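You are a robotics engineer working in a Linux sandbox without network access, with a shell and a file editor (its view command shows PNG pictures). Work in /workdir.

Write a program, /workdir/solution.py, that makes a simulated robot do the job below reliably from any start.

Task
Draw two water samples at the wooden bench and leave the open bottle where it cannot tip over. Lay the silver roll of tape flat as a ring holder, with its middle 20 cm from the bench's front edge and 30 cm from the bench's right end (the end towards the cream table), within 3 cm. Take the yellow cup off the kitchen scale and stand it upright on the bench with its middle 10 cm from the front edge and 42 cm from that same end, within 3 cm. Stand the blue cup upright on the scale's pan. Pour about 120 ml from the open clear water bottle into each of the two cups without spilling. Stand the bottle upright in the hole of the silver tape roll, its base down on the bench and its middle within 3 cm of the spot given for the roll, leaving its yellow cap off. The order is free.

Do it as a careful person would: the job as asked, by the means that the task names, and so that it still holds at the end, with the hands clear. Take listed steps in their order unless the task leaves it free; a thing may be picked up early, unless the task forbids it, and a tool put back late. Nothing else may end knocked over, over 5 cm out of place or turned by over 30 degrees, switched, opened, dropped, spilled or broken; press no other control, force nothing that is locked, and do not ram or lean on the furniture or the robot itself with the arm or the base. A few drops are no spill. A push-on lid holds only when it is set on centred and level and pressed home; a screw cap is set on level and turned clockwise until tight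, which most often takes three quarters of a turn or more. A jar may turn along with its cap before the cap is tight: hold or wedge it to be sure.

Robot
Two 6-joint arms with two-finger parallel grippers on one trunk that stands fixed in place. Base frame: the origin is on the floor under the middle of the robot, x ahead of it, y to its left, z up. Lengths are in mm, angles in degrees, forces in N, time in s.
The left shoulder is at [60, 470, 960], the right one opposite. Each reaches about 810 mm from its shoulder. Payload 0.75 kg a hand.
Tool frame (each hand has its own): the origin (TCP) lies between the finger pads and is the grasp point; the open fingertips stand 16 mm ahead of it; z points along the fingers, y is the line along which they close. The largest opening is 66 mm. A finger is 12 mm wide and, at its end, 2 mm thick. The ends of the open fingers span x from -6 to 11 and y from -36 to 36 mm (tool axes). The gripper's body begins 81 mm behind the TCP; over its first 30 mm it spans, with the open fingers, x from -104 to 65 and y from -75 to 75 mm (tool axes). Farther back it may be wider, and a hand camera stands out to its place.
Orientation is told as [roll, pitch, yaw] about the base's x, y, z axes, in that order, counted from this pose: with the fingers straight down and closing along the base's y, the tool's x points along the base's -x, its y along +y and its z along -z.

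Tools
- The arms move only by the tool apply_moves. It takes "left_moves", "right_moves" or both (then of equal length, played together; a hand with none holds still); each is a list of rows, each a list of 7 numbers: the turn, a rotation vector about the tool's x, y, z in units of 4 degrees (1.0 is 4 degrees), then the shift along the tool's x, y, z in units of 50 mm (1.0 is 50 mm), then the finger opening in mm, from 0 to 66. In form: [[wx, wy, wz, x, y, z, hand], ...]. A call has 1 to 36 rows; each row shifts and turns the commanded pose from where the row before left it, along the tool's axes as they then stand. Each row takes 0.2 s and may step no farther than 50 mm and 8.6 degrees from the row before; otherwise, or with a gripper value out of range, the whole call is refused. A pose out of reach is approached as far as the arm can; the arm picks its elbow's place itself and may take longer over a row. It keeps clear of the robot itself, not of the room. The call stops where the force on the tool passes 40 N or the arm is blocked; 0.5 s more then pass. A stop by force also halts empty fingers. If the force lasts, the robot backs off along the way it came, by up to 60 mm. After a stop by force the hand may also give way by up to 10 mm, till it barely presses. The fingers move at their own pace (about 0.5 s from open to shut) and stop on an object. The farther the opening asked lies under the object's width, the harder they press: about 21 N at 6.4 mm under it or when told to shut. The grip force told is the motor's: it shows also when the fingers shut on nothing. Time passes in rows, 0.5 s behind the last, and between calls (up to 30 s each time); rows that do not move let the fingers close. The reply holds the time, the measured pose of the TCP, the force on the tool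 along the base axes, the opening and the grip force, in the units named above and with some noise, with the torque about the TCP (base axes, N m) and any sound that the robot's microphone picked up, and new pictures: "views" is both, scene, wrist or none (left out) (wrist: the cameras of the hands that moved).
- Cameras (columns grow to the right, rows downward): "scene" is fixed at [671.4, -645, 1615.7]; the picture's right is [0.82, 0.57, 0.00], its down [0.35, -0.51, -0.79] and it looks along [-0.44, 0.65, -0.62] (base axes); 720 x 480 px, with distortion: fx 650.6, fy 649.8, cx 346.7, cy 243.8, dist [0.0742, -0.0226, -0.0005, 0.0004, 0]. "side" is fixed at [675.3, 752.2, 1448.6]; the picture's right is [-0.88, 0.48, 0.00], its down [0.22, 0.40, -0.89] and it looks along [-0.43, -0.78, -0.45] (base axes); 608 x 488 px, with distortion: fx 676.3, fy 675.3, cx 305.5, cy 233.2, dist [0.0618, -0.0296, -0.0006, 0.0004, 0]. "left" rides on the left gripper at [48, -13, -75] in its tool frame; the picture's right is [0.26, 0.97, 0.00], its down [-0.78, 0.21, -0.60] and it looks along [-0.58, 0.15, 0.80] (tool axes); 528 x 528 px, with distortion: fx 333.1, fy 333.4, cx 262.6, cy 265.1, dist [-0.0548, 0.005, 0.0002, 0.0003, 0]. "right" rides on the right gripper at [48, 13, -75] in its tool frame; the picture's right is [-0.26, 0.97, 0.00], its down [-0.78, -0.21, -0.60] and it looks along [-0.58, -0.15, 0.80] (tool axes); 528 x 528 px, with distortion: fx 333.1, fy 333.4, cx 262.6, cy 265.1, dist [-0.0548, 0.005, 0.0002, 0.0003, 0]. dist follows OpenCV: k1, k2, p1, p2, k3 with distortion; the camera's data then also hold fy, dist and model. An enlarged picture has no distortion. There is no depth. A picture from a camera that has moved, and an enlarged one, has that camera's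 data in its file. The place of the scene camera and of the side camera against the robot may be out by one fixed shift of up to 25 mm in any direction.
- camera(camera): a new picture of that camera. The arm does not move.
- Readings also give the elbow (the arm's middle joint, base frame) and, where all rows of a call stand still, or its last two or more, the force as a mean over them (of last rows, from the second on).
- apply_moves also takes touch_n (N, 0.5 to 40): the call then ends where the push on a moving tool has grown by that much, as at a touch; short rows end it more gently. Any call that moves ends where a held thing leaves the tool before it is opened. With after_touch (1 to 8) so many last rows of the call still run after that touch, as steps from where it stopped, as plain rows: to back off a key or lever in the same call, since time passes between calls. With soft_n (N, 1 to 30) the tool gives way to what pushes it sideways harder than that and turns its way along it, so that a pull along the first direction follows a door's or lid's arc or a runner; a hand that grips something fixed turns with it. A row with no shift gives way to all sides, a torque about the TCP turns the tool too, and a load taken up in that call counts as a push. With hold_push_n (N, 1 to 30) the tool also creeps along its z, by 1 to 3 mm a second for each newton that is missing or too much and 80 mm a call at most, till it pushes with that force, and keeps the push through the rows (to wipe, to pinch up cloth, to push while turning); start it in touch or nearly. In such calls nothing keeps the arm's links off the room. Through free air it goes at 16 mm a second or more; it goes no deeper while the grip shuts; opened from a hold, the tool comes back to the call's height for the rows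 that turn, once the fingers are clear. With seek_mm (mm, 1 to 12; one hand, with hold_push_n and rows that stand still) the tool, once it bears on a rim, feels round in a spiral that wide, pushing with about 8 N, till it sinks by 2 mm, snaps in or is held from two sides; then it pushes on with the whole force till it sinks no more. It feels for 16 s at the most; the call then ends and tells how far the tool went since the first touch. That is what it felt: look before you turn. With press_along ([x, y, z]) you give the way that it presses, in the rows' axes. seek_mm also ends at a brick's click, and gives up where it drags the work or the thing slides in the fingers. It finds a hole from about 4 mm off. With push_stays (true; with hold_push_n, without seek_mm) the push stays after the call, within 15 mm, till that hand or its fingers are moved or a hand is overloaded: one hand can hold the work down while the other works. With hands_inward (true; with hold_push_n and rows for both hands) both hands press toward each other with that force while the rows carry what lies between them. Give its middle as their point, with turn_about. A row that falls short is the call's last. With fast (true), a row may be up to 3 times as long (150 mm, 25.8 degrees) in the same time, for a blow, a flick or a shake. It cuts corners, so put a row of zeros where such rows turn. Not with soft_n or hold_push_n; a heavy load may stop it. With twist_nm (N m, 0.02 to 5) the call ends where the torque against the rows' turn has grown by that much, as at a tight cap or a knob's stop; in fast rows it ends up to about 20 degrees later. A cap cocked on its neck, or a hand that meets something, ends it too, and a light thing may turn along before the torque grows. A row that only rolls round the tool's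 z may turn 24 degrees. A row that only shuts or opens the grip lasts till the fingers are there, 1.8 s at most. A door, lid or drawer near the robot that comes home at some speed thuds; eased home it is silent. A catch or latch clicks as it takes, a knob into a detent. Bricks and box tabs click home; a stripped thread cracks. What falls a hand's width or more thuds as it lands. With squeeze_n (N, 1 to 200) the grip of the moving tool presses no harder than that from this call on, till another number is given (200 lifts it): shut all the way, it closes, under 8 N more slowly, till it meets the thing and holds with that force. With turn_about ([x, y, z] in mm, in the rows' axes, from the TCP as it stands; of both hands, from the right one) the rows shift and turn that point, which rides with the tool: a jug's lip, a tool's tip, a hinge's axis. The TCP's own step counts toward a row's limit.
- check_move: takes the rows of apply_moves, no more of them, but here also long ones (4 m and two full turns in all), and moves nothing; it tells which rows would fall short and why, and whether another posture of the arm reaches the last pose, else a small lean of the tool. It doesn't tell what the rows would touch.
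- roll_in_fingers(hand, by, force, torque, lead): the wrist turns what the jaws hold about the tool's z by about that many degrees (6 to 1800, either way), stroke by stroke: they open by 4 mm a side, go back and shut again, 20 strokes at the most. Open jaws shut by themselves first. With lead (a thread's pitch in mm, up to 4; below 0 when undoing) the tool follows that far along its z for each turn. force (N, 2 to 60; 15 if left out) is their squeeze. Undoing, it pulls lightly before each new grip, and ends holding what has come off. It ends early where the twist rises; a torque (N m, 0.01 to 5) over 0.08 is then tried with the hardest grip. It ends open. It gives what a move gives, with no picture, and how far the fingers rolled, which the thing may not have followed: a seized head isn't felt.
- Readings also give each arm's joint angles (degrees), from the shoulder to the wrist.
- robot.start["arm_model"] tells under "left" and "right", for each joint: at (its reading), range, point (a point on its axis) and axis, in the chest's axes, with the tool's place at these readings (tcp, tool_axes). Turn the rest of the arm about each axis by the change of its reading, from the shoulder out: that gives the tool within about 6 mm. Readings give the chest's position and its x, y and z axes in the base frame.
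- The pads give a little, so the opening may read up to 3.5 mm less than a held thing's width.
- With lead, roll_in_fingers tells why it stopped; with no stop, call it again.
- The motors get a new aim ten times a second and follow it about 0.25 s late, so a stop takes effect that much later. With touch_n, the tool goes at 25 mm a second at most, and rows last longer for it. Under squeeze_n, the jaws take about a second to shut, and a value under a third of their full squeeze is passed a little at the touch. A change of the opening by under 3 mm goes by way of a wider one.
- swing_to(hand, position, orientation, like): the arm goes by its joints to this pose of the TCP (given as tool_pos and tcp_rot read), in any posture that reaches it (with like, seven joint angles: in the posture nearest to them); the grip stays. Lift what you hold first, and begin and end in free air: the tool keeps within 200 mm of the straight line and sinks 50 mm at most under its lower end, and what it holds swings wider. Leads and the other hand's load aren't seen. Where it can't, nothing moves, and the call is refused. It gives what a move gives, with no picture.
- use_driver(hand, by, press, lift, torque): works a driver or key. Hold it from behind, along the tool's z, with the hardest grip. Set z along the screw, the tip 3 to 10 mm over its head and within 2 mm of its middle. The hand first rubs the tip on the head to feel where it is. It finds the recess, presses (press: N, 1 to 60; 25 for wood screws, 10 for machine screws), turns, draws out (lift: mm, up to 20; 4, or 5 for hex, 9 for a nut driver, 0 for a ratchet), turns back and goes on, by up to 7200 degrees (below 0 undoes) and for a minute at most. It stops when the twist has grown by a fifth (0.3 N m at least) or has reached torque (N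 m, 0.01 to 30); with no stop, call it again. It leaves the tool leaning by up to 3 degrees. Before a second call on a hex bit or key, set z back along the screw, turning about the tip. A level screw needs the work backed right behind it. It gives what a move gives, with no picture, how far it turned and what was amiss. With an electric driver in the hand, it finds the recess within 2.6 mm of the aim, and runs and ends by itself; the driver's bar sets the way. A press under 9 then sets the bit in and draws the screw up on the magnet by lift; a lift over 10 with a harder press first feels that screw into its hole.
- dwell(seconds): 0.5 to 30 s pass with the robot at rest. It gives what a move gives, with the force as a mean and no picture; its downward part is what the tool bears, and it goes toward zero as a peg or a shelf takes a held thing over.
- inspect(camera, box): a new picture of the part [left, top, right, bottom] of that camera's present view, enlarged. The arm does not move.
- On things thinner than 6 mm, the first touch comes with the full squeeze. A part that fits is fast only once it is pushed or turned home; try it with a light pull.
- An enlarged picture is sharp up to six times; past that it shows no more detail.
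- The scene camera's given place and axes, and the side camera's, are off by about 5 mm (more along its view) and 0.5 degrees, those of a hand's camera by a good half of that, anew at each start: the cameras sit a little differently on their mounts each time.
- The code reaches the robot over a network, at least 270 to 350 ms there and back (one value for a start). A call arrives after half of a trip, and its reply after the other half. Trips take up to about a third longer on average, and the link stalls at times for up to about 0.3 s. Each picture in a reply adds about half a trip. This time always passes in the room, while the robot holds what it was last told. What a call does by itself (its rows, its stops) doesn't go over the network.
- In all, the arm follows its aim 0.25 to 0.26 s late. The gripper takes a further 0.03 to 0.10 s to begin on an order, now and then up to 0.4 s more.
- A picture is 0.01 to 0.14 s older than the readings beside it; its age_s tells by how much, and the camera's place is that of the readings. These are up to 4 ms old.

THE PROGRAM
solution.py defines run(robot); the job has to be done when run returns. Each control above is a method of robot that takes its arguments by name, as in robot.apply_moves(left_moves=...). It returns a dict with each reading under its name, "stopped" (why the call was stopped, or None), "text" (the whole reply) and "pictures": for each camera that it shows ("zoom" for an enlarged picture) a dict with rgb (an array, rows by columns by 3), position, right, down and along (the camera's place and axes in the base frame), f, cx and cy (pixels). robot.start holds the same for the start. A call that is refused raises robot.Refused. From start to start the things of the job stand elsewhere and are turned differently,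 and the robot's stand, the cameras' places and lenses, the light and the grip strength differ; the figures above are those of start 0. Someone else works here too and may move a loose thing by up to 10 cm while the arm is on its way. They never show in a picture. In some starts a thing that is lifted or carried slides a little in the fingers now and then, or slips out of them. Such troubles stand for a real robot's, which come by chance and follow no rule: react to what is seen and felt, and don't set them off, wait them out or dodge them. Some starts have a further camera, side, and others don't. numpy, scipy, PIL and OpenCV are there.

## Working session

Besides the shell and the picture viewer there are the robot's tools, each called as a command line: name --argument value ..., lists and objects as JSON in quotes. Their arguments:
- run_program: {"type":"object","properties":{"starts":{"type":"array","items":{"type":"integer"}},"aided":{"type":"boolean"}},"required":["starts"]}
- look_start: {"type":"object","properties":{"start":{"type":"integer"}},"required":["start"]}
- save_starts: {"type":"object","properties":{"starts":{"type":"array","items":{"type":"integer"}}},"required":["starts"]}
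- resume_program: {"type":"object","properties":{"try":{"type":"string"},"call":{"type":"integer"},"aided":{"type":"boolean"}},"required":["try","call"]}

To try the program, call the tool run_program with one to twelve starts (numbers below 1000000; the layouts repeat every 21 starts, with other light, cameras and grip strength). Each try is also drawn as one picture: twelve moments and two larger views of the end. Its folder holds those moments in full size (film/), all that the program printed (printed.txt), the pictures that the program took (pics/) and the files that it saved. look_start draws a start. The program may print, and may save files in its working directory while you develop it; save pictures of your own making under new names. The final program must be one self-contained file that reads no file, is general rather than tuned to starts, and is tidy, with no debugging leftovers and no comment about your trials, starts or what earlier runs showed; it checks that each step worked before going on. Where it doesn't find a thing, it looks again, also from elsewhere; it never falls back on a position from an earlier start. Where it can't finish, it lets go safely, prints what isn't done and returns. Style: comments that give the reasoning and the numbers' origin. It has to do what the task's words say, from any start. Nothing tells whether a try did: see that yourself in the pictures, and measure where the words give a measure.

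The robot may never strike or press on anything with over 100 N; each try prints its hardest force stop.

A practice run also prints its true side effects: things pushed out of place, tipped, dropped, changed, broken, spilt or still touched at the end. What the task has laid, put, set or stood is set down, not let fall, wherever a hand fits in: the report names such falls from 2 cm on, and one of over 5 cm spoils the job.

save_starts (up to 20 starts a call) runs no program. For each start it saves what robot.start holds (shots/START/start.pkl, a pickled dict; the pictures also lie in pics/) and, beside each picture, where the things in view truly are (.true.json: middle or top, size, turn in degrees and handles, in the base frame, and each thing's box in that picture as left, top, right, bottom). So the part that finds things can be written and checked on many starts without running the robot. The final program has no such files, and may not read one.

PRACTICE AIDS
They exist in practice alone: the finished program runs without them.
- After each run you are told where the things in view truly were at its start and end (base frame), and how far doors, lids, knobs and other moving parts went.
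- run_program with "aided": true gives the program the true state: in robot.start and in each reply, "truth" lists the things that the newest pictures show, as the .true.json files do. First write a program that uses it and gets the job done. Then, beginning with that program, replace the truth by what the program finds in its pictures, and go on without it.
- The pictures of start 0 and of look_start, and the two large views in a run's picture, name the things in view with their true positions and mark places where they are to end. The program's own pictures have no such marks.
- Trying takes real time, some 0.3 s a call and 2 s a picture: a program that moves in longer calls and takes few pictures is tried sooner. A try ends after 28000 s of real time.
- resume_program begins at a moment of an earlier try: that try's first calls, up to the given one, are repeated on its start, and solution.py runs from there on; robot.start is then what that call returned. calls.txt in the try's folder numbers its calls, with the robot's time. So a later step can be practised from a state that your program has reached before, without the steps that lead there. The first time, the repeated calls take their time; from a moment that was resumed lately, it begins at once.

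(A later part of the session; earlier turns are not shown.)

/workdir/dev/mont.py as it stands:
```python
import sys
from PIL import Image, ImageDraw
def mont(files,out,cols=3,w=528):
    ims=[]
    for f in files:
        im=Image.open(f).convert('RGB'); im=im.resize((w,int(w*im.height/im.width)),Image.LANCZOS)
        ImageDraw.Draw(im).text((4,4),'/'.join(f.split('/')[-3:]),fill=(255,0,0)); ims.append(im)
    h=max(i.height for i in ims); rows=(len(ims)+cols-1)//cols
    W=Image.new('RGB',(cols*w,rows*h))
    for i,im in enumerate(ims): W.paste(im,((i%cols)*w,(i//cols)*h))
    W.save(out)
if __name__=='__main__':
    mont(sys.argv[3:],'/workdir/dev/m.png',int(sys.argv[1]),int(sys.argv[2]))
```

```bash
cd /workdir/dev; cat p4_arm.py p5_eyes.py
```

```text
# ---------------------------------------------------------------------------------------------
# Moving an arm
# ---------------------------------------------------------------------------------------------
ROW_S, ROW_MM, ROW_DEG, MOST_ROWS = 0.2, 50.0, 4.0, 36      # the units and limits of apply_moves
REST_ROWS = 3           # the soft joints creep on for about a second after a move
ROOMY = 25.0            # more clearance than this makes a way no better
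CEILING = BENCH_Z + BOTTLE_H + 30   # above this a hand passes over everything within its reach
NO_WAY = -1000.0

# The joints are soft and have friction, so a command has to lead the angle that is wanted.
# Fitted to the differences between commands and readings, joint by joint from the waist out.
SAG = np.array([0, 0.165, 0.095, 0.3, 0.25, 0])             # degrees per N m of weight
FRICTION = np.array([0.14, 0.52, 0.28, 0.3, 0.22, 0.26])    # degrees, the way the joint turns
DRAG = np.array([0, 0.058, 0.02, 0, 0, 0])                  # more of that per N m
LOAD_COUNTS = 1.6       # a load makes the arm sag this much more than its own weight does
# Reversing a heavy joint jolts the arm, which is not worth it for less than this many degrees.
TRIFLE = np.array([0.04, 0.13, 0.1, 0.1, 0.08, 0.08])


def gap_to(points, pose, solid):
    """How far points are from a thing; below zero inside it."""
    local = (points - pose[0]) @ pose[1]
    radius, bottom, top = np.array(solid, float).T[..., None]
    out = norm(local[:, :2]) - radius
    over = np.maximum(bottom - local[:, 2], local[:, 2] - top)
    return np.where((out > 0) & (over > 0), np.hypot(out, over), np.maximum(out, over)).min(0)


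def hull(name):
    """Points on a thing's surface, in its own axes."""
    spokes = np.array([level(a) for a in range(0, 360, 20)])
    return np.vstack([radius * spokes + h * UP for radius, bottom, top in SOLIDS[name]
                      for h in np.linspace(bottom, top, 2 + int(top - bottom) // 25)])


def way_through(poses, step=25.0):
    """Poses along straight lines through the given ones, at most step mm or step / 3 deg apart."""
    way = [poses[0]]
    for a, b in zip(poses, poses[1:]):
        count = math.ceil(max(norm(b[0] - a[0]), 3 * norm(turn_between(a[1], b[1])), 1e-6) / step)
        way += [between(a, b, (i + 1) / count) for i in range(count)]
    return way


class Arm:
    """Moves one tool to true poses, which the World turns into readings."""

    def __init__(self, robot, world, hand):
        self.robot, self.world, self.hand = robot, world, hand
        self.other = HANDS[1 - HANDS.index(hand)]
        self.linkage = world.linkage[hand]
        self.command, self.opening = world.read[hand], OPEN
        self.sense = np.zeros(6, int)   # the way in which each joint last turned: 1 or -1
        self.extra = np.zeros((3, 6))   # lead found missing lately, in rows indexed by sense

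    def pose(self):
        return self.world.tool(self.hand)

    def bearing(self, place):
        """The heading of a place from the shoulder: the wrist is straightest when aimed so."""
        return heading(place - self.linkage.shoulder)

    # ----- planning --------------------------------------------------------------------------

    def joints_along(self, way, near=0.0, planning=True):
        """Joint readings along a way; None if it leaves the reach or whirls the wrist round.

        Plans keep further from the limits, to leave something for later corrections.
        """
        margin, straightest = (8, 42) if planning else (0, 12)
        path = []
        for pose in way:
            joints = self.world.joints_for(self.hand, pose, near)
            if joints is None or (abs(joints - self.linkage.limits.mean(1))
                                  > np.ptp(self.linkage.limits, axis=1) / 2 - margin).any():
                return None
            if joints[2] < straightest or (path and abs(joints - path[-1]).max() > 60):
                return None
            path.append(joints)
            near = joints[3]
        return path

    def clearance(self, way, opening=None, touching=(), load=None, others=None):
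        """The least gap, along a way, from this arm and its load to everything else.

        touching names things that the arm may touch; load is (name, pose in the tool's axes).
        """
        world, gaps = self.world, [ROOMY]
        carried = [name for name, hand in world.holder.items() if hand == self.hand]
        if load is None and carried:
            load = carried[0], world.local(carried[0])
        things = {name: pose for name, pose in world.poses().items()
                  if name in SOLIDS and name not in (*touching, *carried, load and load[0])}
        middles, radii = map(np.concatenate, zip(*(world.balls(self.hand, pose, opening)
                                                   for pose in way)))
        for beside in others or [None]:
            far_middles, far_radii = world.balls(self.other, beside)
            gaps.append((norm(middles[:, None] - far_middles) - radii[:, None] - far_radii).min()
                        - 15)   # the arms' own planner wants more room than things need
        if load:
            surface = np.vstack([place + hull(load[0]) @ axes.T
                                 for place, axes in (compose(pose, load[1]) for pose in way)])
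            middles, radii = np.vstack([middles, surface]), np.pad(radii, (0, len(surface)))
        gaps += [(gap_to(middles, pose, SOLIDS[name]) - radii).min()
                 for name, pose in things.items()]
        return min(*gaps, (middles[:, 2] - radii - world.on_support(middles)[:, 2]).min())

    def room(self, poses, near=0.0, planning=True, **options):
        """The clearance along lines through these poses; NO_WAY if the arm can't follow them."""
        way = way_through(poses)
        path = self.joints_along(way, near, planning)
        if path is None or min(abs(joints[4]) for joints in path) < 6:  # a straight wrist whirls
            return NO_WAY
        return self.clearance(way, **options)

    def ease(self, pose):
        """A rating of the posture, up to 0.

        The joints' friction shows as force on the tool, the more so the straighter the elbow and
        the wrist are; with both nearly straight it can set off the force stop by itself.
        """
        joints = self.world.joints_for(self.hand, pose, 0)
        if joints is None:
            return NO_WAY
        return min(joints[2] - 72, 0) / 3 + min(abs(joints[4]) - 20, 0) / 2

    def above(self, pose, near=0.0):
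        """A pose up and back from this one, from which the hand can swing over everything."""
        bearing, options = self.bearing(pose[0]), []
        for pitch, back in itertools.product((0, 20), range(0, 201, 25)):
            high = pose[0] - back * level(bearing), turn(pitch * level(bearing - 90)) @ pose[1]
            middles, radii = self.world.balls(self.hand, high)
            high = shifted(high, max(0, CEILING - (middles[:, 2] - radii)[:-10].min()) * UP)
            room = min(self.room([pose, high], near, planning=False), self.room([high]), 12)
            options.append((room + self.ease(high) / 5 - pitch / 20 - back / 200, high))
        return best_of(options)[1]

    # ----- moving ----------------------------------------------------------------------------

    def joints_at(self, pose, near):
        joints = self.world.joints_for(self.hand, pose, near)
        if joints is None:
            raise Trouble(f"the {self.hand} arm can't reach where it has to go")
        return joints

    def command_for(self, joints):
        """The command that brings the joints to these readings, coming the way they last turned."""
        torque = self.linkage.torque(joints, LOAD_COUNTS * self.world.load[self.hand])
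        lead = self.sense * (FRICTION + DRAG * abs(torque)) - SAG * torque
        return self.linkage.forward(joints + lead + self.extra[self.sense, range(6)])[0]

    def send(self, commands):
        """Command these poses, one a row or, where a step is too long for that, more."""
        commands = way_through([self.command, *commands])[1:]
        for first in range(0, len(commands), MOST_ROWS):
            rows = []
            for pose in commands[first:first + MOST_ROWS]:
                place, axes = self.command
                rows.append([*(turn_between(axes, pose[1]) @ axes / ROW_DEG).tolist(),
                             *((pose[0] - place) @ axes / ROW_MM).tolist(), self.opening])
                self.command = pose
            reply = self.robot.apply_moves(**{self.hand + "_moves": rows})
            self.world.note(reply)
            if reply["stopped"]:
                self.command = self.world.read[self.hand]   # a stop makes the reading the command
                self.extra[:] = 0
                raise Mishap(self.hand, reply["stopped"])

    def move(self, *poses, speed=80.0, rest=REST_ROWS):
        """Run along lines through these poses, easing in and out; 4 mm count as one degree."""
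        way = way_through([self.pose(), *poses], 8)
        path = self.joints_along(way, self.world.joints[self.hand][3], planning=False)
        if path is None:
            raise Trouble(f"the {self.hand} arm can't reach where it has to go")
        lengths = np.cumsum([0] + [max(norm(b[0] - a[0]), 4 * norm(turn_between(a[1], b[1])), 1e-6)
                                   for a, b in zip(way, way[1:])])
        count = math.ceil(lengths[-1] / speed / ROW_S)
        share = np.minimum(np.arange(1, count + 1 + rest) / count, 1)
        at = share ** 2 * (3 - 2 * share) * lengths[-1]
        commands, turned_at, sense = [], path[0], self.sense
        for joints in np.transpose([np.interp(at, lengths, angles) for angles in zip(*path)]):
            change = np.where(abs(joints - turned_at) > TRIFLE, joints - turned_at, 0)
            turned_at = turned_at + change
            sense = np.where(change, np.sign(change), sense).astype(int)
            self.sense += np.sign(sense - self.sense)   # a reversal takes two rows
            self.extra *= np.exp(-abs(change) / 30)
            commands.append(self.command_for(joints))
        self.send(commands)
        if rest:    # what the joints that moved fell short by is added to their lead
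            short = path[-1] - self.joints_at(self.pose(), path[-1][3])
            self.extra[self.sense, range(6)] += short * (turned_at != path[0])
            self.extra = self.extra.clip(-1.5, 1.5)

    def settle(self, pose, within=1.5, tries=4):
        """Correct until the tool is there; within may differ along the tool's three axes."""
        for _ in range(tries):
            place, axes = self.pose()
            if ((abs((pose[0] - place) @ axes) < within).all()
                    and norm(turn_between(axes, pose[1])) < 0.8):
                return
            self.move(pose, speed=40)

    def grip(self, opening):
        """Set the fingers, and return the opening that they read afterwards."""
        self.opening = float(opening)
        self.send([self.command] * 5)
        return self.world.opening[self.hand]

    def swing(self, pose):
        joints = self.joints_at(pose, 0)
        change = joints - self.world.joints[self.hand]
        self.sense = np.where(abs(change) > 0.3, np.sign(change), self.sense).astype(int)
        self.extra *= np.exp(-abs(change) / 30)
        self.command = self.command_for(joints)
        angles = Rotation.from_matrix(self.command[1] @ FINGERS_DOWN).as_euler("xyz", degrees=True)
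        self.robot.swing_to(hand=self.hand, position=self.command[0].tolist(),
                            orientation=angles.tolist(), like=np.insert(joints, 2, 0).tolist())
        self.world.note(self.robot.dwell(seconds=1.0))  # the wrist takes that long to come to rest

    def travel(self, pose):
        """Take the empty hand to a pose: straight if there is room, else over everything."""
        here, near = self.pose(), self.world.joints[self.hand][3]
        if (self.room([here, pose], near, planning=False) > self.clearance([here, pose]) - 3
                and abs(self.joints_along(way_through([here, pose]), near, False)[-1][3]) < 90):
            self.move(pose)
            return
        out, back = self.above(here, near), self.above(pose)
        if norm(out[0] - here[0]) > 1:
            self.move(out, rest=0)
        self.swing(back)
        if norm(back[0] - pose[0]) > 1:
            self.move(pose)
# ---------------------------------------------------------------------------------------------
# Looking
# ---------------------------------------------------------------------------------------------
STRAY = 130.0           # others move things by up to 100 mm
SIGHT = about_y(-19)[:, 2]  # in the tool's axes, the line of sight that the fingers hide least


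class Eyes:
    """Takes pictures and keeps the World up to date with them."""

    def __init__(self, robot, world):
        self.robot, self.world = robot, world
        self.first = {camera: world.picture(camera, data)
                      for camera, data in robot.start["pictures"].items()}
        self.fixed = [camera for camera in self.first if camera not in HANDS]

    def snap(self, camera):
        return self.world.picture(camera, self.robot.camera(camera=camera)["pictures"][camera])

    def zoom(self, camera, point, radius):
        """An enlarged picture of what lies within radius of a point; None if it is out of view."""
        eye, whole = self.world.pose(camera), self.first[camera]
        middle = whole.project(eye, point)
        half = radius * whole.focal[0] / norm(point - eye[0])
        box = np.clip([middle - half, middle + half], 0, whole.size).astype(int)
        if (box[1] - box[0] < 0.7 * half).any() or (point - eye[0]) @ eye[1][:, 2] < 0:
            return None
        reply = self.robot.inspect(camera=camera, box=box.ravel().tolist())
        return self.world.picture(camera, reply["pictures"]["zoom"])

    def take(self, hands, point=None, radius=190):
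        """Pictures from these hands and, if a point is given, of it from the fixed cameras."""
        zooms = [self.zoom(camera, point, radius) for camera in self.fixed if point is not None]
        return [self.snap(hand) for hand in hands] + list(filter(None, zooms))

    def study(self, pictures, afresh=None):
        """Fit all things, and seek those that have gone. Returns the names of the things seen.

        The thing named afresh is sought without trusting that it has stayed in its place.
        """
        world = self.world
        seen, missed = world.fit(pictures, [name for name in world.poses() if name != afresh])
        for name in missed + [afresh]:
            if name in LOOSE + ("scale",) and name not in world.holder:
                if world.locate(name, pictures, STRAY):
                    seen.append(name)
        return seen

    def viewpoint(self, hand, point, distance, yaw, down):
        """The tool's pose from which its camera has a point in plain view at this distance."""
        axes = aim(yaw, down)
        return point - axes @ (distance * SIGHT + self.world.local(hand)[0]), axes

    def viewpoints(self, arm, points, distance, others=None):
        """Poses for watching these points, the best first: roomy, steep and with nothing between."""
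        world, middle, rated = self.world, np.mean(points, 0), []
        poses = world.poses()
        arms = [world.balls(arm.other, beside) for beside in others or [None]]
        for farther, off, down in itertools.product((0, 50, 110), (0, -20, 20, -40, 40),
                                                    (85, 70, 55, 40)):
            pose = self.viewpoint(arm.hand, middle, distance + farther, arm.bearing(middle) + off,
                                  down)
            eye = compose(pose, world.local(arm.hand))[0]
            shown = world.unhidden(None, eye, points, poses)
            for middles, radii in arms:
                shown &= ~behind_balls(eye, points, middles, radii)
            room = arm.room([pose], others=others)
            if room > 10:
                rated.append((room + 60 * shown.mean() + (down - abs(off) - farther) / 10, pose))
        return [pose for _, pose in sorted(rated, key=lambda option: -option[0])]
```

```bash
cd /workdir/dev; cat p6_job.py
```

```text
# ---------------------------------------------------------------------------------------------
# Handling the things
# ---------------------------------------------------------------------------------------------
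HAND_FOR = {"tape": "right", "bottle": "right", "yellow": "left", "blue": "left"}
TITLE = {"tape": "roll", "bottle": "bottle", "yellow": "yellow cup", "blue": "blue cup",
         "scale": "scale", "bench": "bench's corner"}
GRAMS = {"tape": 250.0, "yellow": 45.0, "blue": 45.0, "bottle": 430.0}  # as they make an arm sag
LIFT = 16.0             # things are carried this low, so that one that slips has not far to fall
OVER_ROLL = TAPE_H + 12
HOVER = 75.0            # from this far above its grasp a hand's camera has the thing in view

# The roll and the cups are wider than the fingers open, so they are pinched by their wall:
# the wall's radius and height there, its lean, and the opening to go in with.
PINCH = {"tape": ((TAPE_R + TAPE_HOLE_R) / 2, TAPE_H - 14, 0.0, 48.0),
         "yellow": (CUP_RIM_R - 1.5, CUP_H - 7, CUP_TAPER, 36.0),
         "blue": (CUP_RIM_R - 1.5, CUP_H - 7, CUP_TAPER, 36.0)}

# The bottle is held from the side near its weight's middle, high enough for the hand's camera,
# which hangs 65 mm under the fingers, to pass over the roll.
BOTTLE_GRIP_H = 102.0


def pinch_pose(name, place, side, yaw, down):
    """The tool astride a thing's wall, on the left (side 1) or the right (side -1) of it."""
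    radius, height, taper, _ = PINCH[name]
    # Slanting fingers trail behind their tips; this centres them on the curved wall.
    ahead = 9 * math.cos(math.radians(down)) * level(yaw)
    return (place + side * radius * level(yaw + 90) + ahead + height * UP,
            turn(-side * taper * level(yaw)) @ aim(yaw, down))


def widest(name):
    return max(radius for radius, _, _ in SOLIDS[name])


class Handler:
    """Grasps, carries and sets down the four loose things, looking before and after."""

    def __init__(self, robot):
        self.world = World(robot.start)
        self.eyes = Eyes(robot, self.world)
        self.arms = {hand: Arm(robot, self.world, hand) for hand in HANDS}
        self.arm_for = {name: self.arms[hand] for name, hand in HAND_FOR.items()}
        self.grams = dict(GRAMS)
        self.engaged = {}   # the thing that a hand's fingers are around, shut on it or not

    def place_of(self, name):
        return self.world.pose(name)[0]

    def bottle_in_roll(self):
        offset = self.place_of("bottle") - self.place_of("tape")
        return norm(offset[:2]) < TAPE_HOLE_R and offset[2] < TAPE_H

    # ----- looking ---------------------------------------------------------------------------

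    def sight(self, arm, name):
        """Find a standing thing afresh, from here or, failing that, from further off."""
        eyes, place = self.eyes, self.place_of(name)
        if name in eyes.study(eyes.take([arm.hand]), afresh=name):
            return
        for pose in eyes.viewpoints(arm, place + [[0, 0, 230.0]], 200)[::4][:3]:
            arm.travel(pose)
            if name in eyes.study(eyes.take([arm.hand], place, 260), afresh=name):
                return
        raise Trouble(f"the {TITLE[name]} is not to be seen standing anywhere near its place")

    def check_hold(self, name, hands=None):
        """Measure anew how a thing sits in the fingers; a Mishap if it has left them."""
        world, hand = self.world, HAND_FOR[name]
        pictures = self.eyes.take(hands or [hand],
                                  self.place_of(name) + SOLIDS[name][-1][2] / 2 * UP)
        world.loosen(name, IN_FINGERS)
        if name not in self.eyes.study(pictures):
            world.loosen(name, 3 * IN_FINGERS)
            if name not in world.fit(pictures, [name], (30, 20, 12, 8, 5, 3, 3))[0]:
                world.locate(name, pictures, STRAY)
        foot = self.place_of(name)
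        if foot[2] - world.on_support(foot)[2] < 4:
            world.stand(name, foot, 5)
            raise Mishap(hand, f"the {TITLE[name]} has slipped")

    # ----- grasping --------------------------------------------------------------------------

    def plan_pinch(self, name, goal):
        """The steepest pinch that has room both here and at the goal: side, down and yaw."""
        arm = self.arm_for[name]

        def best_yaw(place, side, down):
            options = []
            for off in range(-90, 91, 15):
                pose = pinch_pose(name, place, side, arm.bearing(place) + off, down)
                room = arm.room([shifted(pose, HOVER * UP), pose], touching=[name])
                options.append((min(room, 15) - abs(off) / 30, arm.bearing(place) + off))
            return best_of(options)

        plans = []
        for down, side in itertools.product((88, 75, 66, 58, 50, 42), (1, -1)):
            if plans and best_of(plans)[0] > 15 + down / 5:
                break
            (here, yaw), (there, _) = (best_yaw(place, side, down)
                                       for place in (self.place_of(name), goal))
            plans.append((min(here, there) + down / 5, min(here, there), side, down, yaw))
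        _, room, *plan = best_of(plans)
        if room < 0:
            raise Trouble(f"there is no room to move the {TITLE[name]}")
        return plan

    def pinch(self, name, goal):
        arm = self.arm_for[name]
        side, down, yaw = self.plan_pinch(name, goal)
        arm.travel(shifted(pinch_pose(name, self.place_of(name), side, yaw, down), HOVER * UP))
        self.sight(arm, name)
        grasp = pinch_pose(name, self.place_of(name), side, yaw, down)
        if norm(arm.pose()[0] - grasp[0] - HOVER * UP) > 20:
            raise Mishap(arm.hand, f"the {TITLE[name]} is not where it was")
        self.engaged[arm.hand] = name
        arm.opening = PINCH[name][3]
        arm.move(shifted(grasp, 40 * UP), speed=60)
        arm.settle(shifted(grasp, 40 * UP), 2.5, 2)
        arm.move(grasp, speed=40)
        arm.settle(grasp, (2.5, 1.2, 2.5), 3)
        arm.grip(0)

    def bottle_way(self, yaw, down):
        """The tool's poses toward the bottle: looking, with its tips just short of it, holding."""
        grasp = self.place_of("bottle") + BOTTLE_GRIP_H * UP, aim(yaw, down)
        return shifted(grasp, 25 * UP - 110 * level(yaw)), shifted(grasp, -38 * level(yaw)), grasp

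    def grasp_bottle(self):
        """The fingers open only 2 mm wider than the bottle, so they are centred from close by."""
        arm, options = self.arm_for["bottle"], []
        for off, down in itertools.product(range(-40, 41, 8), (4, 12, 20)):
            yaw = arm.bearing(self.place_of("bottle")) + off
            room = arm.room(self.bottle_way(yaw, down), touching=["bottle"])
            options.append((min(room, 12) - abs(off) / 8 - down / 8, room, yaw, down))
        _, room, yaw, down = best_of(options)
        if room < 0:
            raise Trouble("there is no room to grasp the bottle")
        arm.travel(self.bottle_way(yaw, down)[0])
        self.sight(arm, "bottle")
        if norm(arm.pose()[0] - self.bottle_way(yaw, down)[0][0]) > 20:
            raise Mishap(arm.hand, "the bottle is not where it was")
        arm.move(self.bottle_way(yaw, down)[1], speed=50)
        self.sight(arm, "bottle")
        self.engaged[arm.hand] = "bottle"
        _, near, grasp = self.bottle_way(yaw, down)
        if norm(arm.pose()[0] - near[0]) > 15:
            raise Mishap(arm.hand, "the bottle is not where it was")
        arm.settle(near, (3, 0.5, 3), 6)
        halfway = between(near, grasp, 0.35)
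        arm.move(halfway, speed=25)
        arm.settle(halfway, (3, 0.5, 4), 4)
        arm.move(grasp, speed=20)
        arm.settle(grasp, (3, 1.5, 2), 2)
        if arm.grip(0) < 2 * BOTTLE_R - 8:      # the pads and the bottle give by 5 mm
            raise Mishap(arm.hand, "the fingers have missed the bottle")

    def grasp(self, name, goal=None):
        """See to it that a thing is in its hand."""
        hand = HAND_FOR[name]
        if self.engaged.get(hand) != name:
            self.release(hand)
            if name == "bottle":
                self.grasp_bottle()
            else:
                self.pinch(name, goal)
        if name not in self.world.holder:
            self.world.take(name, hand)

    def release(self, hand):
        """Open the fingers and draw them off: upward from a wall, backward from the bottle."""
        arm, name = self.arms[hand], self.engaged.get(hand)
        if not name:
            return
        self.rest(name)
        arm.grip(PINCH[name][3] if name in PINCH else OPEN)
        here = arm.pose()
        if name in PINCH:
            arm.move(shifted(here, HOVER * UP), speed=50)
        else:
            back = -level(heading(here[1][:, 2]))
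            arm.move(shifted(here, 40 * back), speed=25, rest=0)
            arm.move(shifted(here, 100 * back + 25 * UP), speed=60)
        del self.engaged[hand]
        arm.grip(OPEN)
        self.sight(arm, name)

    # ----- carrying --------------------------------------------------------------------------

    def tool_for(self, name, place, yaw=None):
        """The tool's pose that has the held thing upright at a place.

        yaw is the heading of the hand; without it the hand turns as little as may be.
        """
        local, tool = self.world.local(name), self.arm_for[name].pose()[1]
        axes = tool @ local[1]
        righting = turn(unit(np.cross(axes[:, 2], UP)) * lean(axes))
        if yaw is not None:
            righting = about_z(yaw + 90 - heading((righting @ tool)[:, 1])) @ righting
        return compose((place, righting @ axes), invert(local))

    def best_yaw(self, name, place):
        """The heading that leaves the hand the most room to set a thing down and draw off."""
        arm, options = self.arm_for[name], []
        touching = ["tape"] if norm(place - self.place_of("tape")) < TAPE_HOLE_R else []
        for off in range(-88, 89, 8):
            low = self.tool_for(name, place + 15 * UP, arm.bearing(place) + off)
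            room = arm.room([shifted(low, (HOVER - 15) * UP), low], touching=touching)
            options.append((min(room, 15) + arm.ease(low) / 2 - abs(off) / 12, off))
        return arm.bearing(place) + best_of(options)[1]

    def route(self, arm, end):
        """The lowest and straightest way with room for the held thing from here to a pose."""
        here, near = arm.pose(), self.world.joints[arm.hand][3]
        across = unit(np.cross(UP, end[0] - here[0]))
        options = []
        for higher, aside in itertools.product((0, 20, 50, 110), (0, 40, -40, 80, -80, 130, -130)):
            height = max(here[0][2], end[0][2]) + higher
            a, b = (shifted(pose, (height - pose[0][2]) * UP) for pose in (here, end))
            way = [a, shifted(between(a, b, 0.5), aside * across), b]
            room = arm.room(way, near, planning=False)
            options.append((min(room, 10) - higher / 25 - abs(aside) / 60, room, way + [end]))
            if options[0][0] >= 10:
                break
        _, room, way = best_of(options)
        if room < 2:
            raise Trouble("there is no free way for what the hand holds")
        return way

    def lift(self, name):
        """Raise a held thing off its support, and see that it has come along."""
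        arm, foot = self.arm_for[name], self.place_of(name)
        height = OVER_ROLL if name == "bottle" and self.bottle_in_roll() else LIFT
        rise = self.world.on_support(foot)[2] + height - foot[2]
        if rise > 4:
            self.world.load[arm.hand] = self.grams[name]
            raised = shifted(arm.pose(), rise * UP)
            arm.move(raised, speed=25)
            arm.settle(raised, 3, 2)
            self.check_hold(name)

    def carry(self, name, end, hands=None):
        """Take a held thing to a pose of the tool. end() gives it, anew after each look."""
        arm = self.arm_for[name]
        self.lift(name)
        arm.move(*self.route(arm, end()), speed=50)
        self.check_hold(name, hands)
        arm.settle(end(), 2.5, 3)

    def rest(self, name):
        """Note that a thing stands on its support again, which now bears its weight."""
        if name in self.world.holder:
            self.world.stand(name, self.place_of(name), 3)
        self.world.load[HAND_FOR[name]] = 0.0
        self.arm_for[name].extra[:] = 0     # what the arm fell short by was the support's doing

    def lower(self, name, place):
        arm = self.arm_for[name]
        arm.move(self.tool_for(name, place + 3 * UP), speed=25)
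        down = self.tool_for(name, place - 2 * UP)      # 2 mm for the error in its height
        arm.move(down, speed=12)
        if arm.pose()[0][2] > down[0][2] + 1:
            arm.move(shifted(arm.pose(), (down[0] - arm.pose()[0]) * UP), speed=12)
        if self.place_of(name)[2] > place[2] + 8:
            raise Mishap(arm.hand, f"the {TITLE[name]} has come down on something")
        self.rest(name)

    def put(self, name, place):
        """Move a thing to a place and let go of it."""
        self.grasp(name, place)
        yaw = self.best_yaw(name, place)
        self.carry(name, lambda: self.tool_for(name, place + LIFT * UP, yaw))
        self.lower(name, place)
        self.release(HAND_FOR[name])

    def recover(self, hand):
        """After a mishap: keep a thing that is still well held, upright; else draw the hand off."""
        arm, name = self.arms[hand], self.engaged.get(hand)
        if name in self.world.holder and self.world.load[hand]:
            arm.move((arm.pose()[0] + LIFT * UP, self.tool_for(name, np.zeros(3))[1]), speed=40)
            self.check_hold(name)
        else:
            self.release(hand)
```

```bash
cd /workdir/dev; cat p7_job.py; cat tail.py dbg.py build.py
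```

```text
# ---------------------------------------------------------------------------------------------
# The job
# ---------------------------------------------------------------------------------------------
NEAR_ENOUGH = 15.0      # of the 30 mm allowed; the rest covers the error in seeing and the hole
MOST_STEPS = 30         # the job has seven; the others are for mishaps

# Pouring is a roll of the wrist alone, which the arm does smoothly. At its end the lip is short
# of the cup's middle, so that the stream has the far half to land in, and a little above the rim.
LIP_SHORT, LIP_ABOVE = 12.0, 21.0
FIRST_DROP, GRAMS_PER_DEGREE = 77.5, 20.0   # read off the scale while tilting the full bottle
DRY_TILT, MOST_TILT = 62.0, 99.0

# Places from which the hands survey the bench before anything is known: (hand, TCP, yaw). The
# fingers point down and stay above the bottle's height.
SURVEY = [("right", (330, -330, 1190), 45), ("left", (340, 270, 1190), -45),
          ("right", (360, -380, 1190), -120), ("right", (380, -200, 1200), 20),
          ("left", (300, 150, 1200), -70), ("right", (300, -470, 1200), -150),
          ("right", (400, -420, 1200), 60), ("left", (420, 380, 1200), -60),
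          ("right", (450, -300, 1200), -100)]
WANTED = ("yellow", "scale", "blue", "tape", "bottle", "bench")


class Job(Handler):
    def __init__(self, robot):
        super().__init__(robot)
        self.home = dict(self.world.read)
        self.empty = {}             # what the scale showed before each cup was filled
        self.filled = set()
        self.brim = FIRST_DROP      # the tilt at which the water stands at the lip
        self.lookouts = []          # further poses from which the left hand could watch

    def goal(self, name):
        if name == "blue":
            return self.world.spot("scale", PAN_MIDDLE)
        return self.world.spot("bench", YELLOW_SPOT if name == "yellow" else TAPE_SPOT)

    def survey(self):
        """Find everything, and let each hand look often enough to learn its joints' errors."""
        world, eyes = self.world, self.eyes

        def seek(pictures, names):
            for name in names:
                if not world.knows(name) and (name != "scale" or world.knows("yellow")):
                    world.locate(name, pictures)

        for hand in HANDS:
            world.fit([eyes.first[hand]], ["fingers"])
        seek([eyes.first[camera] for camera in eyes.fixed], WANTED[:4])
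        for count, (hand, place, yaw) in enumerate(SURVEY, 1):
            self.arms[hand].swing((np.array(place, float), aim(yaw, 88)))
            pictures = eyes.take([hand])
            eyes.study(pictures)
            seek(pictures, WANTED if yaw < -90 else WANTED[:5])
            if count >= 3 and all(map(world.knows, WANTED)):
                return
        raise Trouble("could not find the " + ", the ".join(
            TITLE[name] for name in WANTED if not world.knows(name)))

    # ----- placing ---------------------------------------------------------------------------

    def free_spot(self, name):
        """The nearest place between the job's spots where a thing is in nobody's way."""
        world = self.world
        taken = [(self.place_of(other), widest(other)) for other in LOOSE if other != name]
        taken += [(self.goal(other), widest(other)) for other in ("tape", "yellow")]
        taken += [(world.spot("scale", (x, y)), 40) for x in (-70, 0, 70) for y in (-45, 45)]
        spots = [world.spot("bench", local)
                 for local in itertools.product(range(60, 300, 20), range(160, 470, 20))]
        return max(spots, key=lambda spot: (
            min(45, *(norm(spot - place) - radius - widest(name) for place, radius in taken))
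            - norm(spot - self.place_of(name)) / 20))

    def bring(self, name, place):
        """One step toward having a thing at a place; what is in the way goes first."""
        for other in LOOSE:
            gap = min(norm((self.place_of(other) - at)[:2]) - widest(other) - widest(name)
                      for at in (place, self.place_of(name)))
            if other != name and gap < 4:
                return self.put(other, self.free_spot(other))
        if "bottle" in self.world.holder:
            if name == "tape":
                return self.put("bottle", self.free_spot("bottle"))
            return self.holster()
        return self.put(name, place)

    def watch(self, points, others, distance):
        """Bring the left hand's camera to where it sees these points while the right hand works."""
        left = self.arms["left"]
        self.lookouts = self.eyes.viewpoints(left, np.array(points), distance, others + [None])[::3]
        if self.lookouts:
            left.travel(self.lookouts.pop(0))

    def holster(self):
        """Lower the bottle through the roll's hole onto the bench. The fingers stay shut."""
        right = self.arms["right"]
        self.grasp("bottle")
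        hole = self.place_of("tape")
        yaw = self.best_yaw("bottle", hole)

        def over_hole(height=OVER_ROLL):
            return self.tool_for("bottle", self.place_of("tape") + height * UP, yaw)

        rim = [hole + TAPE_H * UP + 50 * level(a) for a in range(0, 360, 45)]
        self.watch(rim + [hole + 130 * UP],
                   way_through([right.pose(), over_hole(), over_hole(0)], 60), 280)
        self.carry("bottle", over_hole, HANDS)
        if not self.is_placed("tape"):
            return
        right.settle(over_hole(), 1.2)
        right.move(over_hole(TAPE_H - 18), speed=20)
        self.check_hold("bottle", HANDS)
        if not self.bottle_in_roll():
            raise Mishap("right", "the bottle has not gone into the hole")
        self.lower("bottle", self.place_of("tape"))

    # ----- pouring ---------------------------------------------------------------------------

    def weigh(self):
        """The grams on the scale's display, read by the left hand's camera."""
        world = self.world
        for tries in range(1, 13):
            picture = self.eyes.zoom("left", world.spot("scale", DISPLAY_MIDDLE), 60)
            if picture:
                world.fit([picture], ["scale"], (8, 4, 3))
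                grams = read_display(picture, world.pose("left"), world.pose("scale"))
                if grams is not None:
                    return grams
            if tries % 3 == 0 and self.lookouts:
                self.arms["left"].travel(self.lookouts.pop(0))
                self.eyes.study(self.eyes.take(["left"]))
        raise Trouble("the scale's display can't be read")

    def lip(self, tool):
        """The lowest point of the tilted bottle's mouth, at this pose of the tool."""
        foot, axes = compose(tool, self.world.local("bottle"))
        return foot + BOTTLE_H * axes[:, 2] - LIP_R * UP

    def pouring_pose(self, cup, yaw, tilt):
        """The tool's pose with the bottle tilted by a roll toward the left of yaw."""
        upright = self.tool_for("bottle", np.zeros(3), yaw)[1]
        last = np.zeros(3), upright @ about_z(-self.brim - SAMPLE / GRAMS_PER_DEGREE)
        lip = self.place_of(cup) + (CUP_H + LIP_ABOVE) * UP - LIP_SHORT * level(yaw + 90)
        return lip - self.lip(last), upright @ about_z(-tilt)

    def pouring_way(self, cup, yaw):
        return [self.pouring_pose(cup, yaw, tilt) for tilt in np.linspace(0, self.brim + 8, 9)]

    def plan_pour(self, cup):
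        """The heading of the hand that gives the most room and the easiest posture."""
        right, options = self.arms["right"], []
        bearing = right.bearing(self.place_of(cup))
        for yaw in bearing + np.arange(-40, 31, 4):
            way = self.pouring_way(cup, yaw)
            room = right.room(way, others=[self.home["left"]])
            options.append((min(room, 14) + right.ease(way[0]), room, yaw))
        _, room, yaw = best_of(options)
        if room < 3:
            raise Trouble(f"there is no room to pour into the {TITLE[cup]}")
        return yaw

    def pour(self, cup):
        """Fill a cup on the scale, tilting in small steps until the display shows the sample."""
        right, world = self.arms["right"], self.world
        if norm(self.place_of(cup) - self.goal("blue")) > 45:
            return self.bring(cup, self.goal("blue"))
        self.grasp("bottle")
        yaw = self.plan_pour(cup)
        display = [world.spot("scale", np.add(DISPLAY_MIDDLE, np.multiply(DISPLAY_HALF, corner)))
                   + UP for corner in itertools.product((-1, 1), repeat=2)]
        self.watch(display + [self.place_of(cup) + (CUP_H + 25) * UP] * 2,
                   self.pouring_way(cup, yaw)[::2], 230)
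        self.sight(self.arms["left"], cup)
        if cup not in self.empty:
            self.empty[cup] = self.weigh()
        self.carry("bottle", lambda: self.pouring_pose(cup, yaw, 0), HANDS)
        right.move(self.pouring_pose(cup, yaw, DRY_TILT))
        self.check_hold("bottle", HANDS)
        right.settle(self.pouring_pose(cup, yaw, DRY_TILT), 3)

        def tilt():
            return lean(world.pose("bottle")[1])

        def roll(by, speed):
            place, axes = right.pose()
            right.move((place, axes @ about_z(-by)), speed=speed)

        roll(self.brim - 2 - tilt(), 30)
        while True:
            # These pictures also give the water the two seconds that it needs to come to rest.
            if "bottle" not in world.fit(self.eyes.take(HANDS), ["bottle", cup], (5, 3))[0]:
                self.check_hold("bottle", HANDS)
            poured = self.weigh() - self.empty[cup]
            if poured > SAMPLE - 5:
                break
            if tilt() > MOST_TILT:
                raise Trouble("the bottle has run dry")
            planned = self.pouring_pose(cup, yaw, tilt())
            if norm(planned[0] - right.pose()[0]) > 8:     # the bottle has slid in the fingers
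                right.move((planned[0], right.pose()[1]), speed=20)
            roll(np.clip(0.8 * (SAMPLE - poured) / GRAMS_PER_DEGREE, 0.4, 3), 12)
        self.filled.add(cup)
        self.brim = tilt()
        roll(-tilt(), 70)
        poured = self.weigh() - self.empty[cup]
        self.grams[cup] += poured
        self.grams["bottle"] -= poured
        print(f"The {TITLE[cup]} holds {poured} ml.")
        return None

    # ----- the whole -------------------------------------------------------------------------

    def is_placed(self, name):
        if name in self.world.holder or not all(map(self.world.knows, WANTED)):
            return False
        if name == "bottle":
            return self.is_placed("tape") and self.bottle_in_roll()
        return norm(self.place_of(name) - self.goal(name)) < NEAR_ENOUGH

    def withdraw(self):
        """Take the hands away, and look whether everything stands where it should."""
        for hand in HANDS:
            self.release(hand)
        for hand in HANDS:
            self.arms[hand].travel(self.home[hand])
        self.eyes.study(self.eyes.take([], self.world.spot("bench", (170, 420)), 280))

    def undone(self):
        """What is left to do, in order: (words, a step toward it)."""
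        def placing(name, words):
            return self.is_placed(name), words, lambda: self.bring(name, self.goal(name))

        def filling(cup):
            return cup in self.filled, f"fill the {TITLE[cup]}", lambda: self.pour(cup)

        clear = all(norm(self.arms[hand].pose()[0] - self.home[hand][0]) < 40 for hand in HANDS)
        items = [placing("tape", "lay the roll at its spot"), filling("yellow"),
                 placing("yellow", "stand the yellow cup at its spot"),
                 placing("blue", "stand the blue cup on the scale"), filling("blue"),
                 (self.is_placed("bottle"), "stand the bottle in the roll", self.holster),
                 (clear, "take the hands clear", self.withdraw)]
        return [(words, step) for done, words, step in items if not done]

    def work(self):
        self.survey()
        upset = None
        for _ in range(MOST_STEPS):
            if not self.undone():
                return
            try:
                if upset:
                    self.recover(upset)
                    upset = None
                else:
                    self.undone()[0][1]()
            except Mishap as mishap:
                print(f"Trying again: {mishap}")
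                upset = mishap.hand
        raise Trouble("too many mishaps")


def run(robot):
    job = Job(robot)
    job.work()
    print("Done.")


# ======================= development only =======================
import pickle, time, sys, os, traceback
np.set_printoptions(precision=1, suppress=True, linewidth=200)
DEV = dict(replay=None, upto=0, draw=True)
#DEVCONF
def _pack(r):
    r = dict(r)
    r['pictures'] = {c: dict(d, rgb=cv2.imencode('.png', d['rgb'])[1].tobytes()) for c, d in (r.get('pictures') or {}).items()}
    return r
def _unpack(r):
    r = dict(r)
    r['pictures'] = {c: dict(d, rgb=cv2.imdecode(np.frombuffer(d['rgb'], np.uint8), 1)) for c, d in r['pictures'].items()}
    return r
def load_log(path):
    out = []
    with open(path, 'rb') as f:
        while True:
            try: out.append(pickle.load(f))
            except EOFError: return out
class EndOfLog(BaseException): pass
class Rec:
    def __init__(self, robot, replay=None, upto=0, out='.'):
        self.real, self.n, self.out, self.t = robot, 0, out, 0
        self.old = load_log(replay)[:upto + 1] if replay else []
        self.Refused = robot.Refused if robot else type('Refused', (Exception,), {})
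        self.start = _unpack(self.old[0][2]) if self.old else robot.start
        self.file = open(out + '/calls.pkl', 'wb') if robot else None
        self.save('start', {}, self.start)
        self.txt = open(out + '/log.txt', 'w')
    def save(self, name, kw, r):
        if self.file: pickle.dump((name, kw, _pack(r) if isinstance(r, dict) else r), self.file); self.file.flush()
    def __getattr__(self, name):
        def call(**kw):
            if self.n + 1 < len(self.old):
                self.n += 1
                oname, okw, r = self.old[self.n]
                if oname != name or okw.get('camera') != kw.get('camera'):
                    say('REPLAY DIVERGES', oname, name); raise EndOfLog
                if isinstance(r, str): self.save(name, kw, r); raise self.Refused(r)
                r = _unpack(r)
            elif self.real is None: raise EndOfLog
            else:
                try: r = getattr(self.real, name)(**kw)
                except self.Refused as e:
                    self.n += 1; self.save(name, kw, str(e)); say('REFUSED', name, e); raise
                self.n += 1
            self.save(name, kw, r)
            self.t = r.get('time_s', self.t)
            for h in HANDS:
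                if h + '_ft_force' in r: FORCE[h] = norm(np.array(r[h + '_ft_force']))
            if r.get('stopped'): say('STOPPED', r['stopped'])
            if r.get('sound') or 'icrophone' in r.get('text', '') or 'ound' in r.get('text', ''):
                say('TEXT', [l for l in r['text'].splitlines() if 'ound' in l or 'icrophone' in l])
            return r
        return call
REC = None; FORCE = {}
def say(*a): print(f'{REC.n:3d} {REC.t:5.0f}s', *a, file=REC.txt, flush=True)
def brief(v):
    if isinstance(v, Arm): return v.hand
    if isinstance(v, Picture): return v.camera
    if isinstance(v, tuple) and len(v) == 2 and isinstance(v[1], np.ndarray) and v[1].shape == (3, 3):
        z = v[1][:, 2]; return f'{np.round(v[0])}y{heading(z):.0f}d{-math.degrees(math.asin(np.clip(z[2],-1,1))):.0f}'
    if isinstance(v, (list, tuple)): return '[' + ','.join(map(brief, v[:6])) + ']'
    if isinstance(v, (float, np.floating)): return f'{v:.2f}'
    return str(v)
def spy(cls, name, after=None, before=False):
    f = getattr(cls, name, None)
    if f is None: return
    def g(self, *a, **k):
        if before: say('>>', name, *map(brief, a))
        r = f(self, *a, **k)
        if after: after(self, r, *a, **k)
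        return r
    setattr(cls, name, g)
#DBG
def _fit(w, r, pictures, names=None, *a):
    held = ' '.join(f'{n}@{w.local(n)[0]} foot{w.pose(n)[0]} lean{lean(w.pose(n)[1]):.1f}' for n in w.holder if n in r[0])
    one = f'{names[0]}={w.pose(names[0])[0]}' if names and len(names) == 1 and names[0] != 'fingers' else ''
    say('  fit', brief(pictures), 'seen', ','.join(r[0]), *(['MISSED', r[1]] if r[1] else []), one, held)
    if DEV['draw']:
        os.makedirs(REC.out + '/ov', exist_ok=True)
        for p in pictures: cv2.imwrite(f'{REC.out}/ov/{p.n:03d}_{p.camera}.jpg', overlay(w, p), [1, 85])
def _err(a, pose):
    p, R = a.pose(); return f'err{(p - pose[0]) @ R} {norm(turn_between(R, pose[1])):.1f}deg q{a.world.joints[a.hand].round().astype(int)} F{FORCE.get(a.hand, 0):.0f}'
spy(World, 'picture', lambda w, r, *a: setattr(r, 'n', REC.n))
spy(World, 'fit', _fit)
spy(World, 'search', lambda w, r, name, *a, **k: say('  search', name, brief(r[0]), brief(r[1][0])))
spy(Arm, 'move', lambda a, r, *p, **k: say('  move', a.hand, brief(p[-1]), _err(a, p[-1])))
spy(Arm, 'swing', lambda a, r, p: say('  swing', a.hand, brief(p), _err(a, p)))
spy(Arm, 'grip', lambda a, r, o: say('  grip', a.hand, o, '->', r))
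for _n in ('survey', 'put', 'pinch', 'grasp_bottle', 'pour', 'lower', 'release', 'holster', 'recover', 'withdraw', 'give_up'): spy(Job, _n, before=True)
for _n in ('plan_pinch', 'plan_pour', 'best_yaw', 'route', 'weigh'): spy(Job, _n, (lambda n: lambda j, r, *a, **k: say(' ', n, '->', brief(r)))(_n))
spy(Mishap, '__init__', lambda m, r, h, words: say('MISHAP', h, words))
spy(Job, '__init__', lambda j, r, *a: globals().update(JOB=j))
_run = run
def run(robot, out='.'):
    global REC
    REC = Rec(robot, DEV['replay'], DEV['upto'], out)
    t0 = time.process_time()
    try: _run(REC)
    except EndOfLog: pass
    except Exception:
        say(traceback.format_exc()); print(traceback.format_exc()[-600:])
    w = JOB.world
    say('END cpu', round(time.process_time() - t0), *(f'{n}{p[0]}' for n, p in w.poses().items()))
    for h in HANDS: say(h, 'mount', w.block(h), 'off', w.block((h, 'offsets')), 'give', w.block((h, 'give')), 'base', w.block((h, 'base')))
def overlay(w,pic,names=None,scale=1):
    img=np.clip(pic.rgb,0,255).astype(np.uint8)[...,::-1].copy()
    if scale!=1: img=cv2.resize(img,None,fx=scale,fy=scale,interpolation=cv2.INTER_CUBIC)
    eye,poses=w.pose(pic.camera),w.poses()
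    marks=[(n,m) for n in (names or poses) for m in w.outline(n,poses[n],eye[0])]
    if pic.camera in HANDS: marks+=[('fingers',m) for m in finger_outline(w.tool(pic.camera),w.opening[pic.camera])]
    for n,m in marks:
        px,nr=m.seen_from(pic,eye)
        ok=pic.contains(px)
        if n!='fingers': ok&=w.unhidden(n,eye[0],m.points,poses)
        if not ok.any(): continue
        off,f=pic.trace(m,px[ok],nr[ok],3)
        for p,g in zip(px[ok],f):
            cv2.circle(img,tuple(int(round(((v+.5)*scale-.5)*16)) for v in p),22,(0,255,0) if g else (255,0,255),-1,cv2.LINE_AA,4)
    return img
#!/usr/bin/env python3
"""build.py [final | RUN UPTO]: writes ../solution.py"""
import sys,glob,os
os.chdir('/workdir/dev')
def source(): return ''.join(open(f).read().rstrip('\n')+'\n\n\n' for f in sorted(glob.glob('p[0-9]*_*.py'))).rstrip('\n')+'\n'
def dev(conf=''): return source()+open('tail.py').read().replace('#DBG',open('dbg.py').read()).replace('#DEVCONF',conf)
if __name__=='__main__':
    a=sys.argv[1:]
    if a==['final']: s=source()
    elif len(a)==2: s=dev(f"DEV.update(replay='/workdir/runs/{a[0]}/calls.pkl',upto={a[1]})")
    else: s=dev()
    compile(s,'solution.py','exec'); open('../solution.py','w').write(s); print(len(s.splitlines()),'lines')
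```

```bash
cd /workdir; ls runs; sed -n '/^11[0-9] /,$p' runs/011_start0/log.txt | cut -c1-220 | head -70
```

```text
003_start0
004_start2
004_start4
004_start5
005_start2
005_start4
005_start5
006_start2
007_start0
008_start0
009_start0
010_start1
011_start0
011_start2
011_start6
111   204s   fit [left,right,scene,side] seen tape,yellow,blue,bottle,scale,bench  bottle@[100.3  -1.   10.8] foot[ 499.4 -155.   927.6] lean0.4
111   204s >> lower bottle [ 501.9 -152.3  900. ]
112   210s   move right [ 499. -154. 1004.]y35d4 err[-0.6  0.5  0.1] 0.5deg q[ 36  15 122   0 -41   0] F7
113   212s   move right [ 499. -154.  999.]y36d4 err[-3.4  1.8  0. ] 0.9deg q[ 36  15 122  -1 -43   1] F6
114   214s   move right [ 498. -152.  999.]y36d4 err[-3.3 -0.1  0. ] 0.5deg q[ 36  16 122  -1 -44   1] F7
114   214s >> put yellow [404.9 -28.4 900. ]
114   214s >> release left
114   214s >> pinch yellow [404.9 -28.4 900. ]
114   214s   plan_pinch -> [1,58,-38.36]
115   220s   move left [ 529.  143. 1086.]y-45d58 err[-1.3 -2.  -1.3] 0.3deg q[32 22 60  9 68 -3] F23
116   220s   fit [left] seen tape  
116   220s   search yellow 0.27 [503.2 118.9 918. ]
116   220s   fit [left] seen  yellow=[504.2 118.2 918. ] 
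117   225s   move left [ 451.  175. 1234.]y-38d55 err[-0.2  0.5  1.7] 0.5deg q[36 12 46  3 89  2] F10
120   225s   fit [left,scene,side] seen tape,blue,bottle,scale,bench  
120   225s   search yellow 0.55 [503.9 119.5 918. ]
120   225s   fit [left,scene,side] seen yellow yellow=[504.2 119.9 918. ] 
120   225s MISHAP left the yellow cup is not where it was
120   225s >> recover left
120   225s >> release left
120   225s >> put yellow [405.6 -27.7 900. ]
120   225s >> release left
120   225s >> pinch yellow [405.6 -27.7 900. ]
120   225s   plan_pinch -> [1,58,-38.24]
121   233s   move left [ 529.  144. 1086.]y-45d58 err[-0.3 -0.2 -1.3] 0.4deg q[32 22 60 10 68 -3] F7
122   233s   fit [left] seen tape  
122   233s   search yellow 0.26 [504.3 117.4 918. ]
122   233s   fit [left] seen  yellow=[505.2 118.9 918. ] 
123   238s   move left [ 452.  176. 1234.]y-38d55 err[1.1 0.1 0.7] 0.1deg q[36 12 47  3 88  2] F9
126   238s   fit [left,scene,side] seen tape,blue,bottle,scale,bench  
126   238s   search yellow 0.55 [504.2 119.9 918. ]
126   238s   fit [left,scene,side] seen yellow yellow=[504.3 119.9 918. ] 
126   238s MISHAP left the yellow cup is not where it was
126   238s >> recover left
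126   238s >> release left
126   238s >> put yellow [405.6 -27.7 900. ]
126   238s >> release left
126   238s >> pinch yellow [405.6 -27.7 900. ]
126   238s   plan_pinch -> [1,58,-38.23]
127   246s   move left [ 529.  144. 1086.]y-45d58 err[-0.5  0.  -0.2] 0.5deg q[32 22 60  9 67 -3] F6
128   246s   fit [left] seen tape  
128   246s   search yellow 0.27 [504.3 117.4 918. ]
128   246s   fit [left] seen  yellow=[505.  118.9 918. ] 
129   251s   move left [ 452.  176. 1234.]y-38d55 err[-0.2 -0.8 -0.1] 0.2deg q[36 12 47  2 88  2] F8
132   251s   fit [left,scene,side] seen tape,blue,bottle,scale,bench  
132   251s   search yellow 0.55 [504.3 119.9 918. ]
132   251s   fit [left,scene,side] seen yellow yellow=[504.3 120.  918. ] 
132   251s MISHAP left the yellow cup is not where it was
132   251s >> recover left
132   251s >> release left
132   251s >> put yellow [405.6 -27.6 900. ]
132   251s >> release left
132   251s >> pinch yellow [405.6 -27.6 900. ]
132   251s   plan_pinch -> [1,58,-38.22]
133   259s   move left [ 530.  144. 1086.]y-45d58 err[-0.8  0.5 -0.8] 0.2deg q[32 23 60  9 68 -3] F8
134   259s   fit [left] seen tape  
134   259s   search yellow 0.27 [504.3 117.5 918. ]
134   259s   fit [left] seen  yellow=[505.1 118.8 918. ] 
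135   264s   move left [ 452.  176. 1234.]y-38d55 err[-0.2  0.6  1.1] 0.2deg q[36 12 47  3 88  2] F9
138   264s   fit [left,scene,side] seen tape,blue,bottle,scale,bench  
138   264s   search yellow 0.54 [504.3 120.  918. ]
138   264s   fit [left,scene,side] seen yellow yellow=[504.3 120.  918. ] 
138   264s MISHAP left the yellow cup is not where it was
138   264s >> recover left
138   264s >> release left
138   264s >> put yellow [405.6 -27.6 900. ]
138   264s >> release left
138   264s >> pinch yellow [405.6 -27.6 900. ]
138   264s   plan_pinch -> [1,58,-38.22]
139   272s   move left [ 530.  144. 1086.]y-45d58 err[-0.6 -0.4 -0.2] 0.2deg q[32 23 60  9 68 -2] F8
```

```bash
cd /workdir; ls runs/011_start0/ov | tr '\n' ' ' | cut -c1-600; echo; for s in 2 6; do grep -n "MISHAP" runs/011_start$s/log.txt | head -2; done; python3 dev/mont.py 3 1500 runs/011_start0/ov/116_left.jpg runs/011_start0/ov/118_left.jpg runs/011_start0/ov/122_left.jpg
```

```text
000_left.jpg 000_right.jpg 000_scene.jpg 000_side.jpg 003_right.jpg 006_left.jpg 009_right.jpg 012_right.jpg 018_scene.jpg 019_side.jpg 020_right.jpg 022_scene.jpg 023_side.jpg 024_right.jpg 032_right.jpg 037_right.jpg 039_right.jpg 047_left.jpg 048_left.jpg 050_scene.jpg 051_side.jpg 052_right.jpg 054_scene.jpg 055_side.jpg 056_left.jpg 057_right.jpg 059_scene.jpg 060_side.jpg 061_left.jpg 062_right.jpg 064_left.jpg 065_right.jpg 066_left.jpg 068_left.jpg 069_right.jpg 070_left.jpg 072_left.jpg 073_right.jpg 074_left.jpg 076_left.jpg 077_right.jpg 078_left.jpg 081_left.jpg 082_right.jpg 083_l

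143:115   226s MISHAP left the yellow cup is not where it was
158:121   240s MISHAP left the yellow cup is not where it was
142:114   222s MISHAP left the yellow cup is not where it was
186:141   278s MISHAP left the blue cup is not where it wasTraceback (most recent call last):
  File "/workdir/dev/mont.py", line 13, in <module>
    mont(sys.argv[3:],'/workdir/dev/m.png',int(sys.argv[1]),int(sys.argv[2]))
    ~~~~^^^^^^^^^^^^^^^^^^^^^^^^^^^^^^^^^^^^^^^^^^^^^^^^^^^^^^^^^^^^^^^^^^^^^
  File "/workdir/dev/mont.py", line 6, in mont
    im=Image.open(f).convert('RGB'); im=im.resize((w,int(w*im.height/im.width)),Image.LANCZOS)
       ~~~~~~~~~~^^^
    fp = builtins.open(filename, "rb")
FileNotFoundError: [Errno 2] No such file or directory: 'runs/011_start0/ov/118_left.jpg'
```

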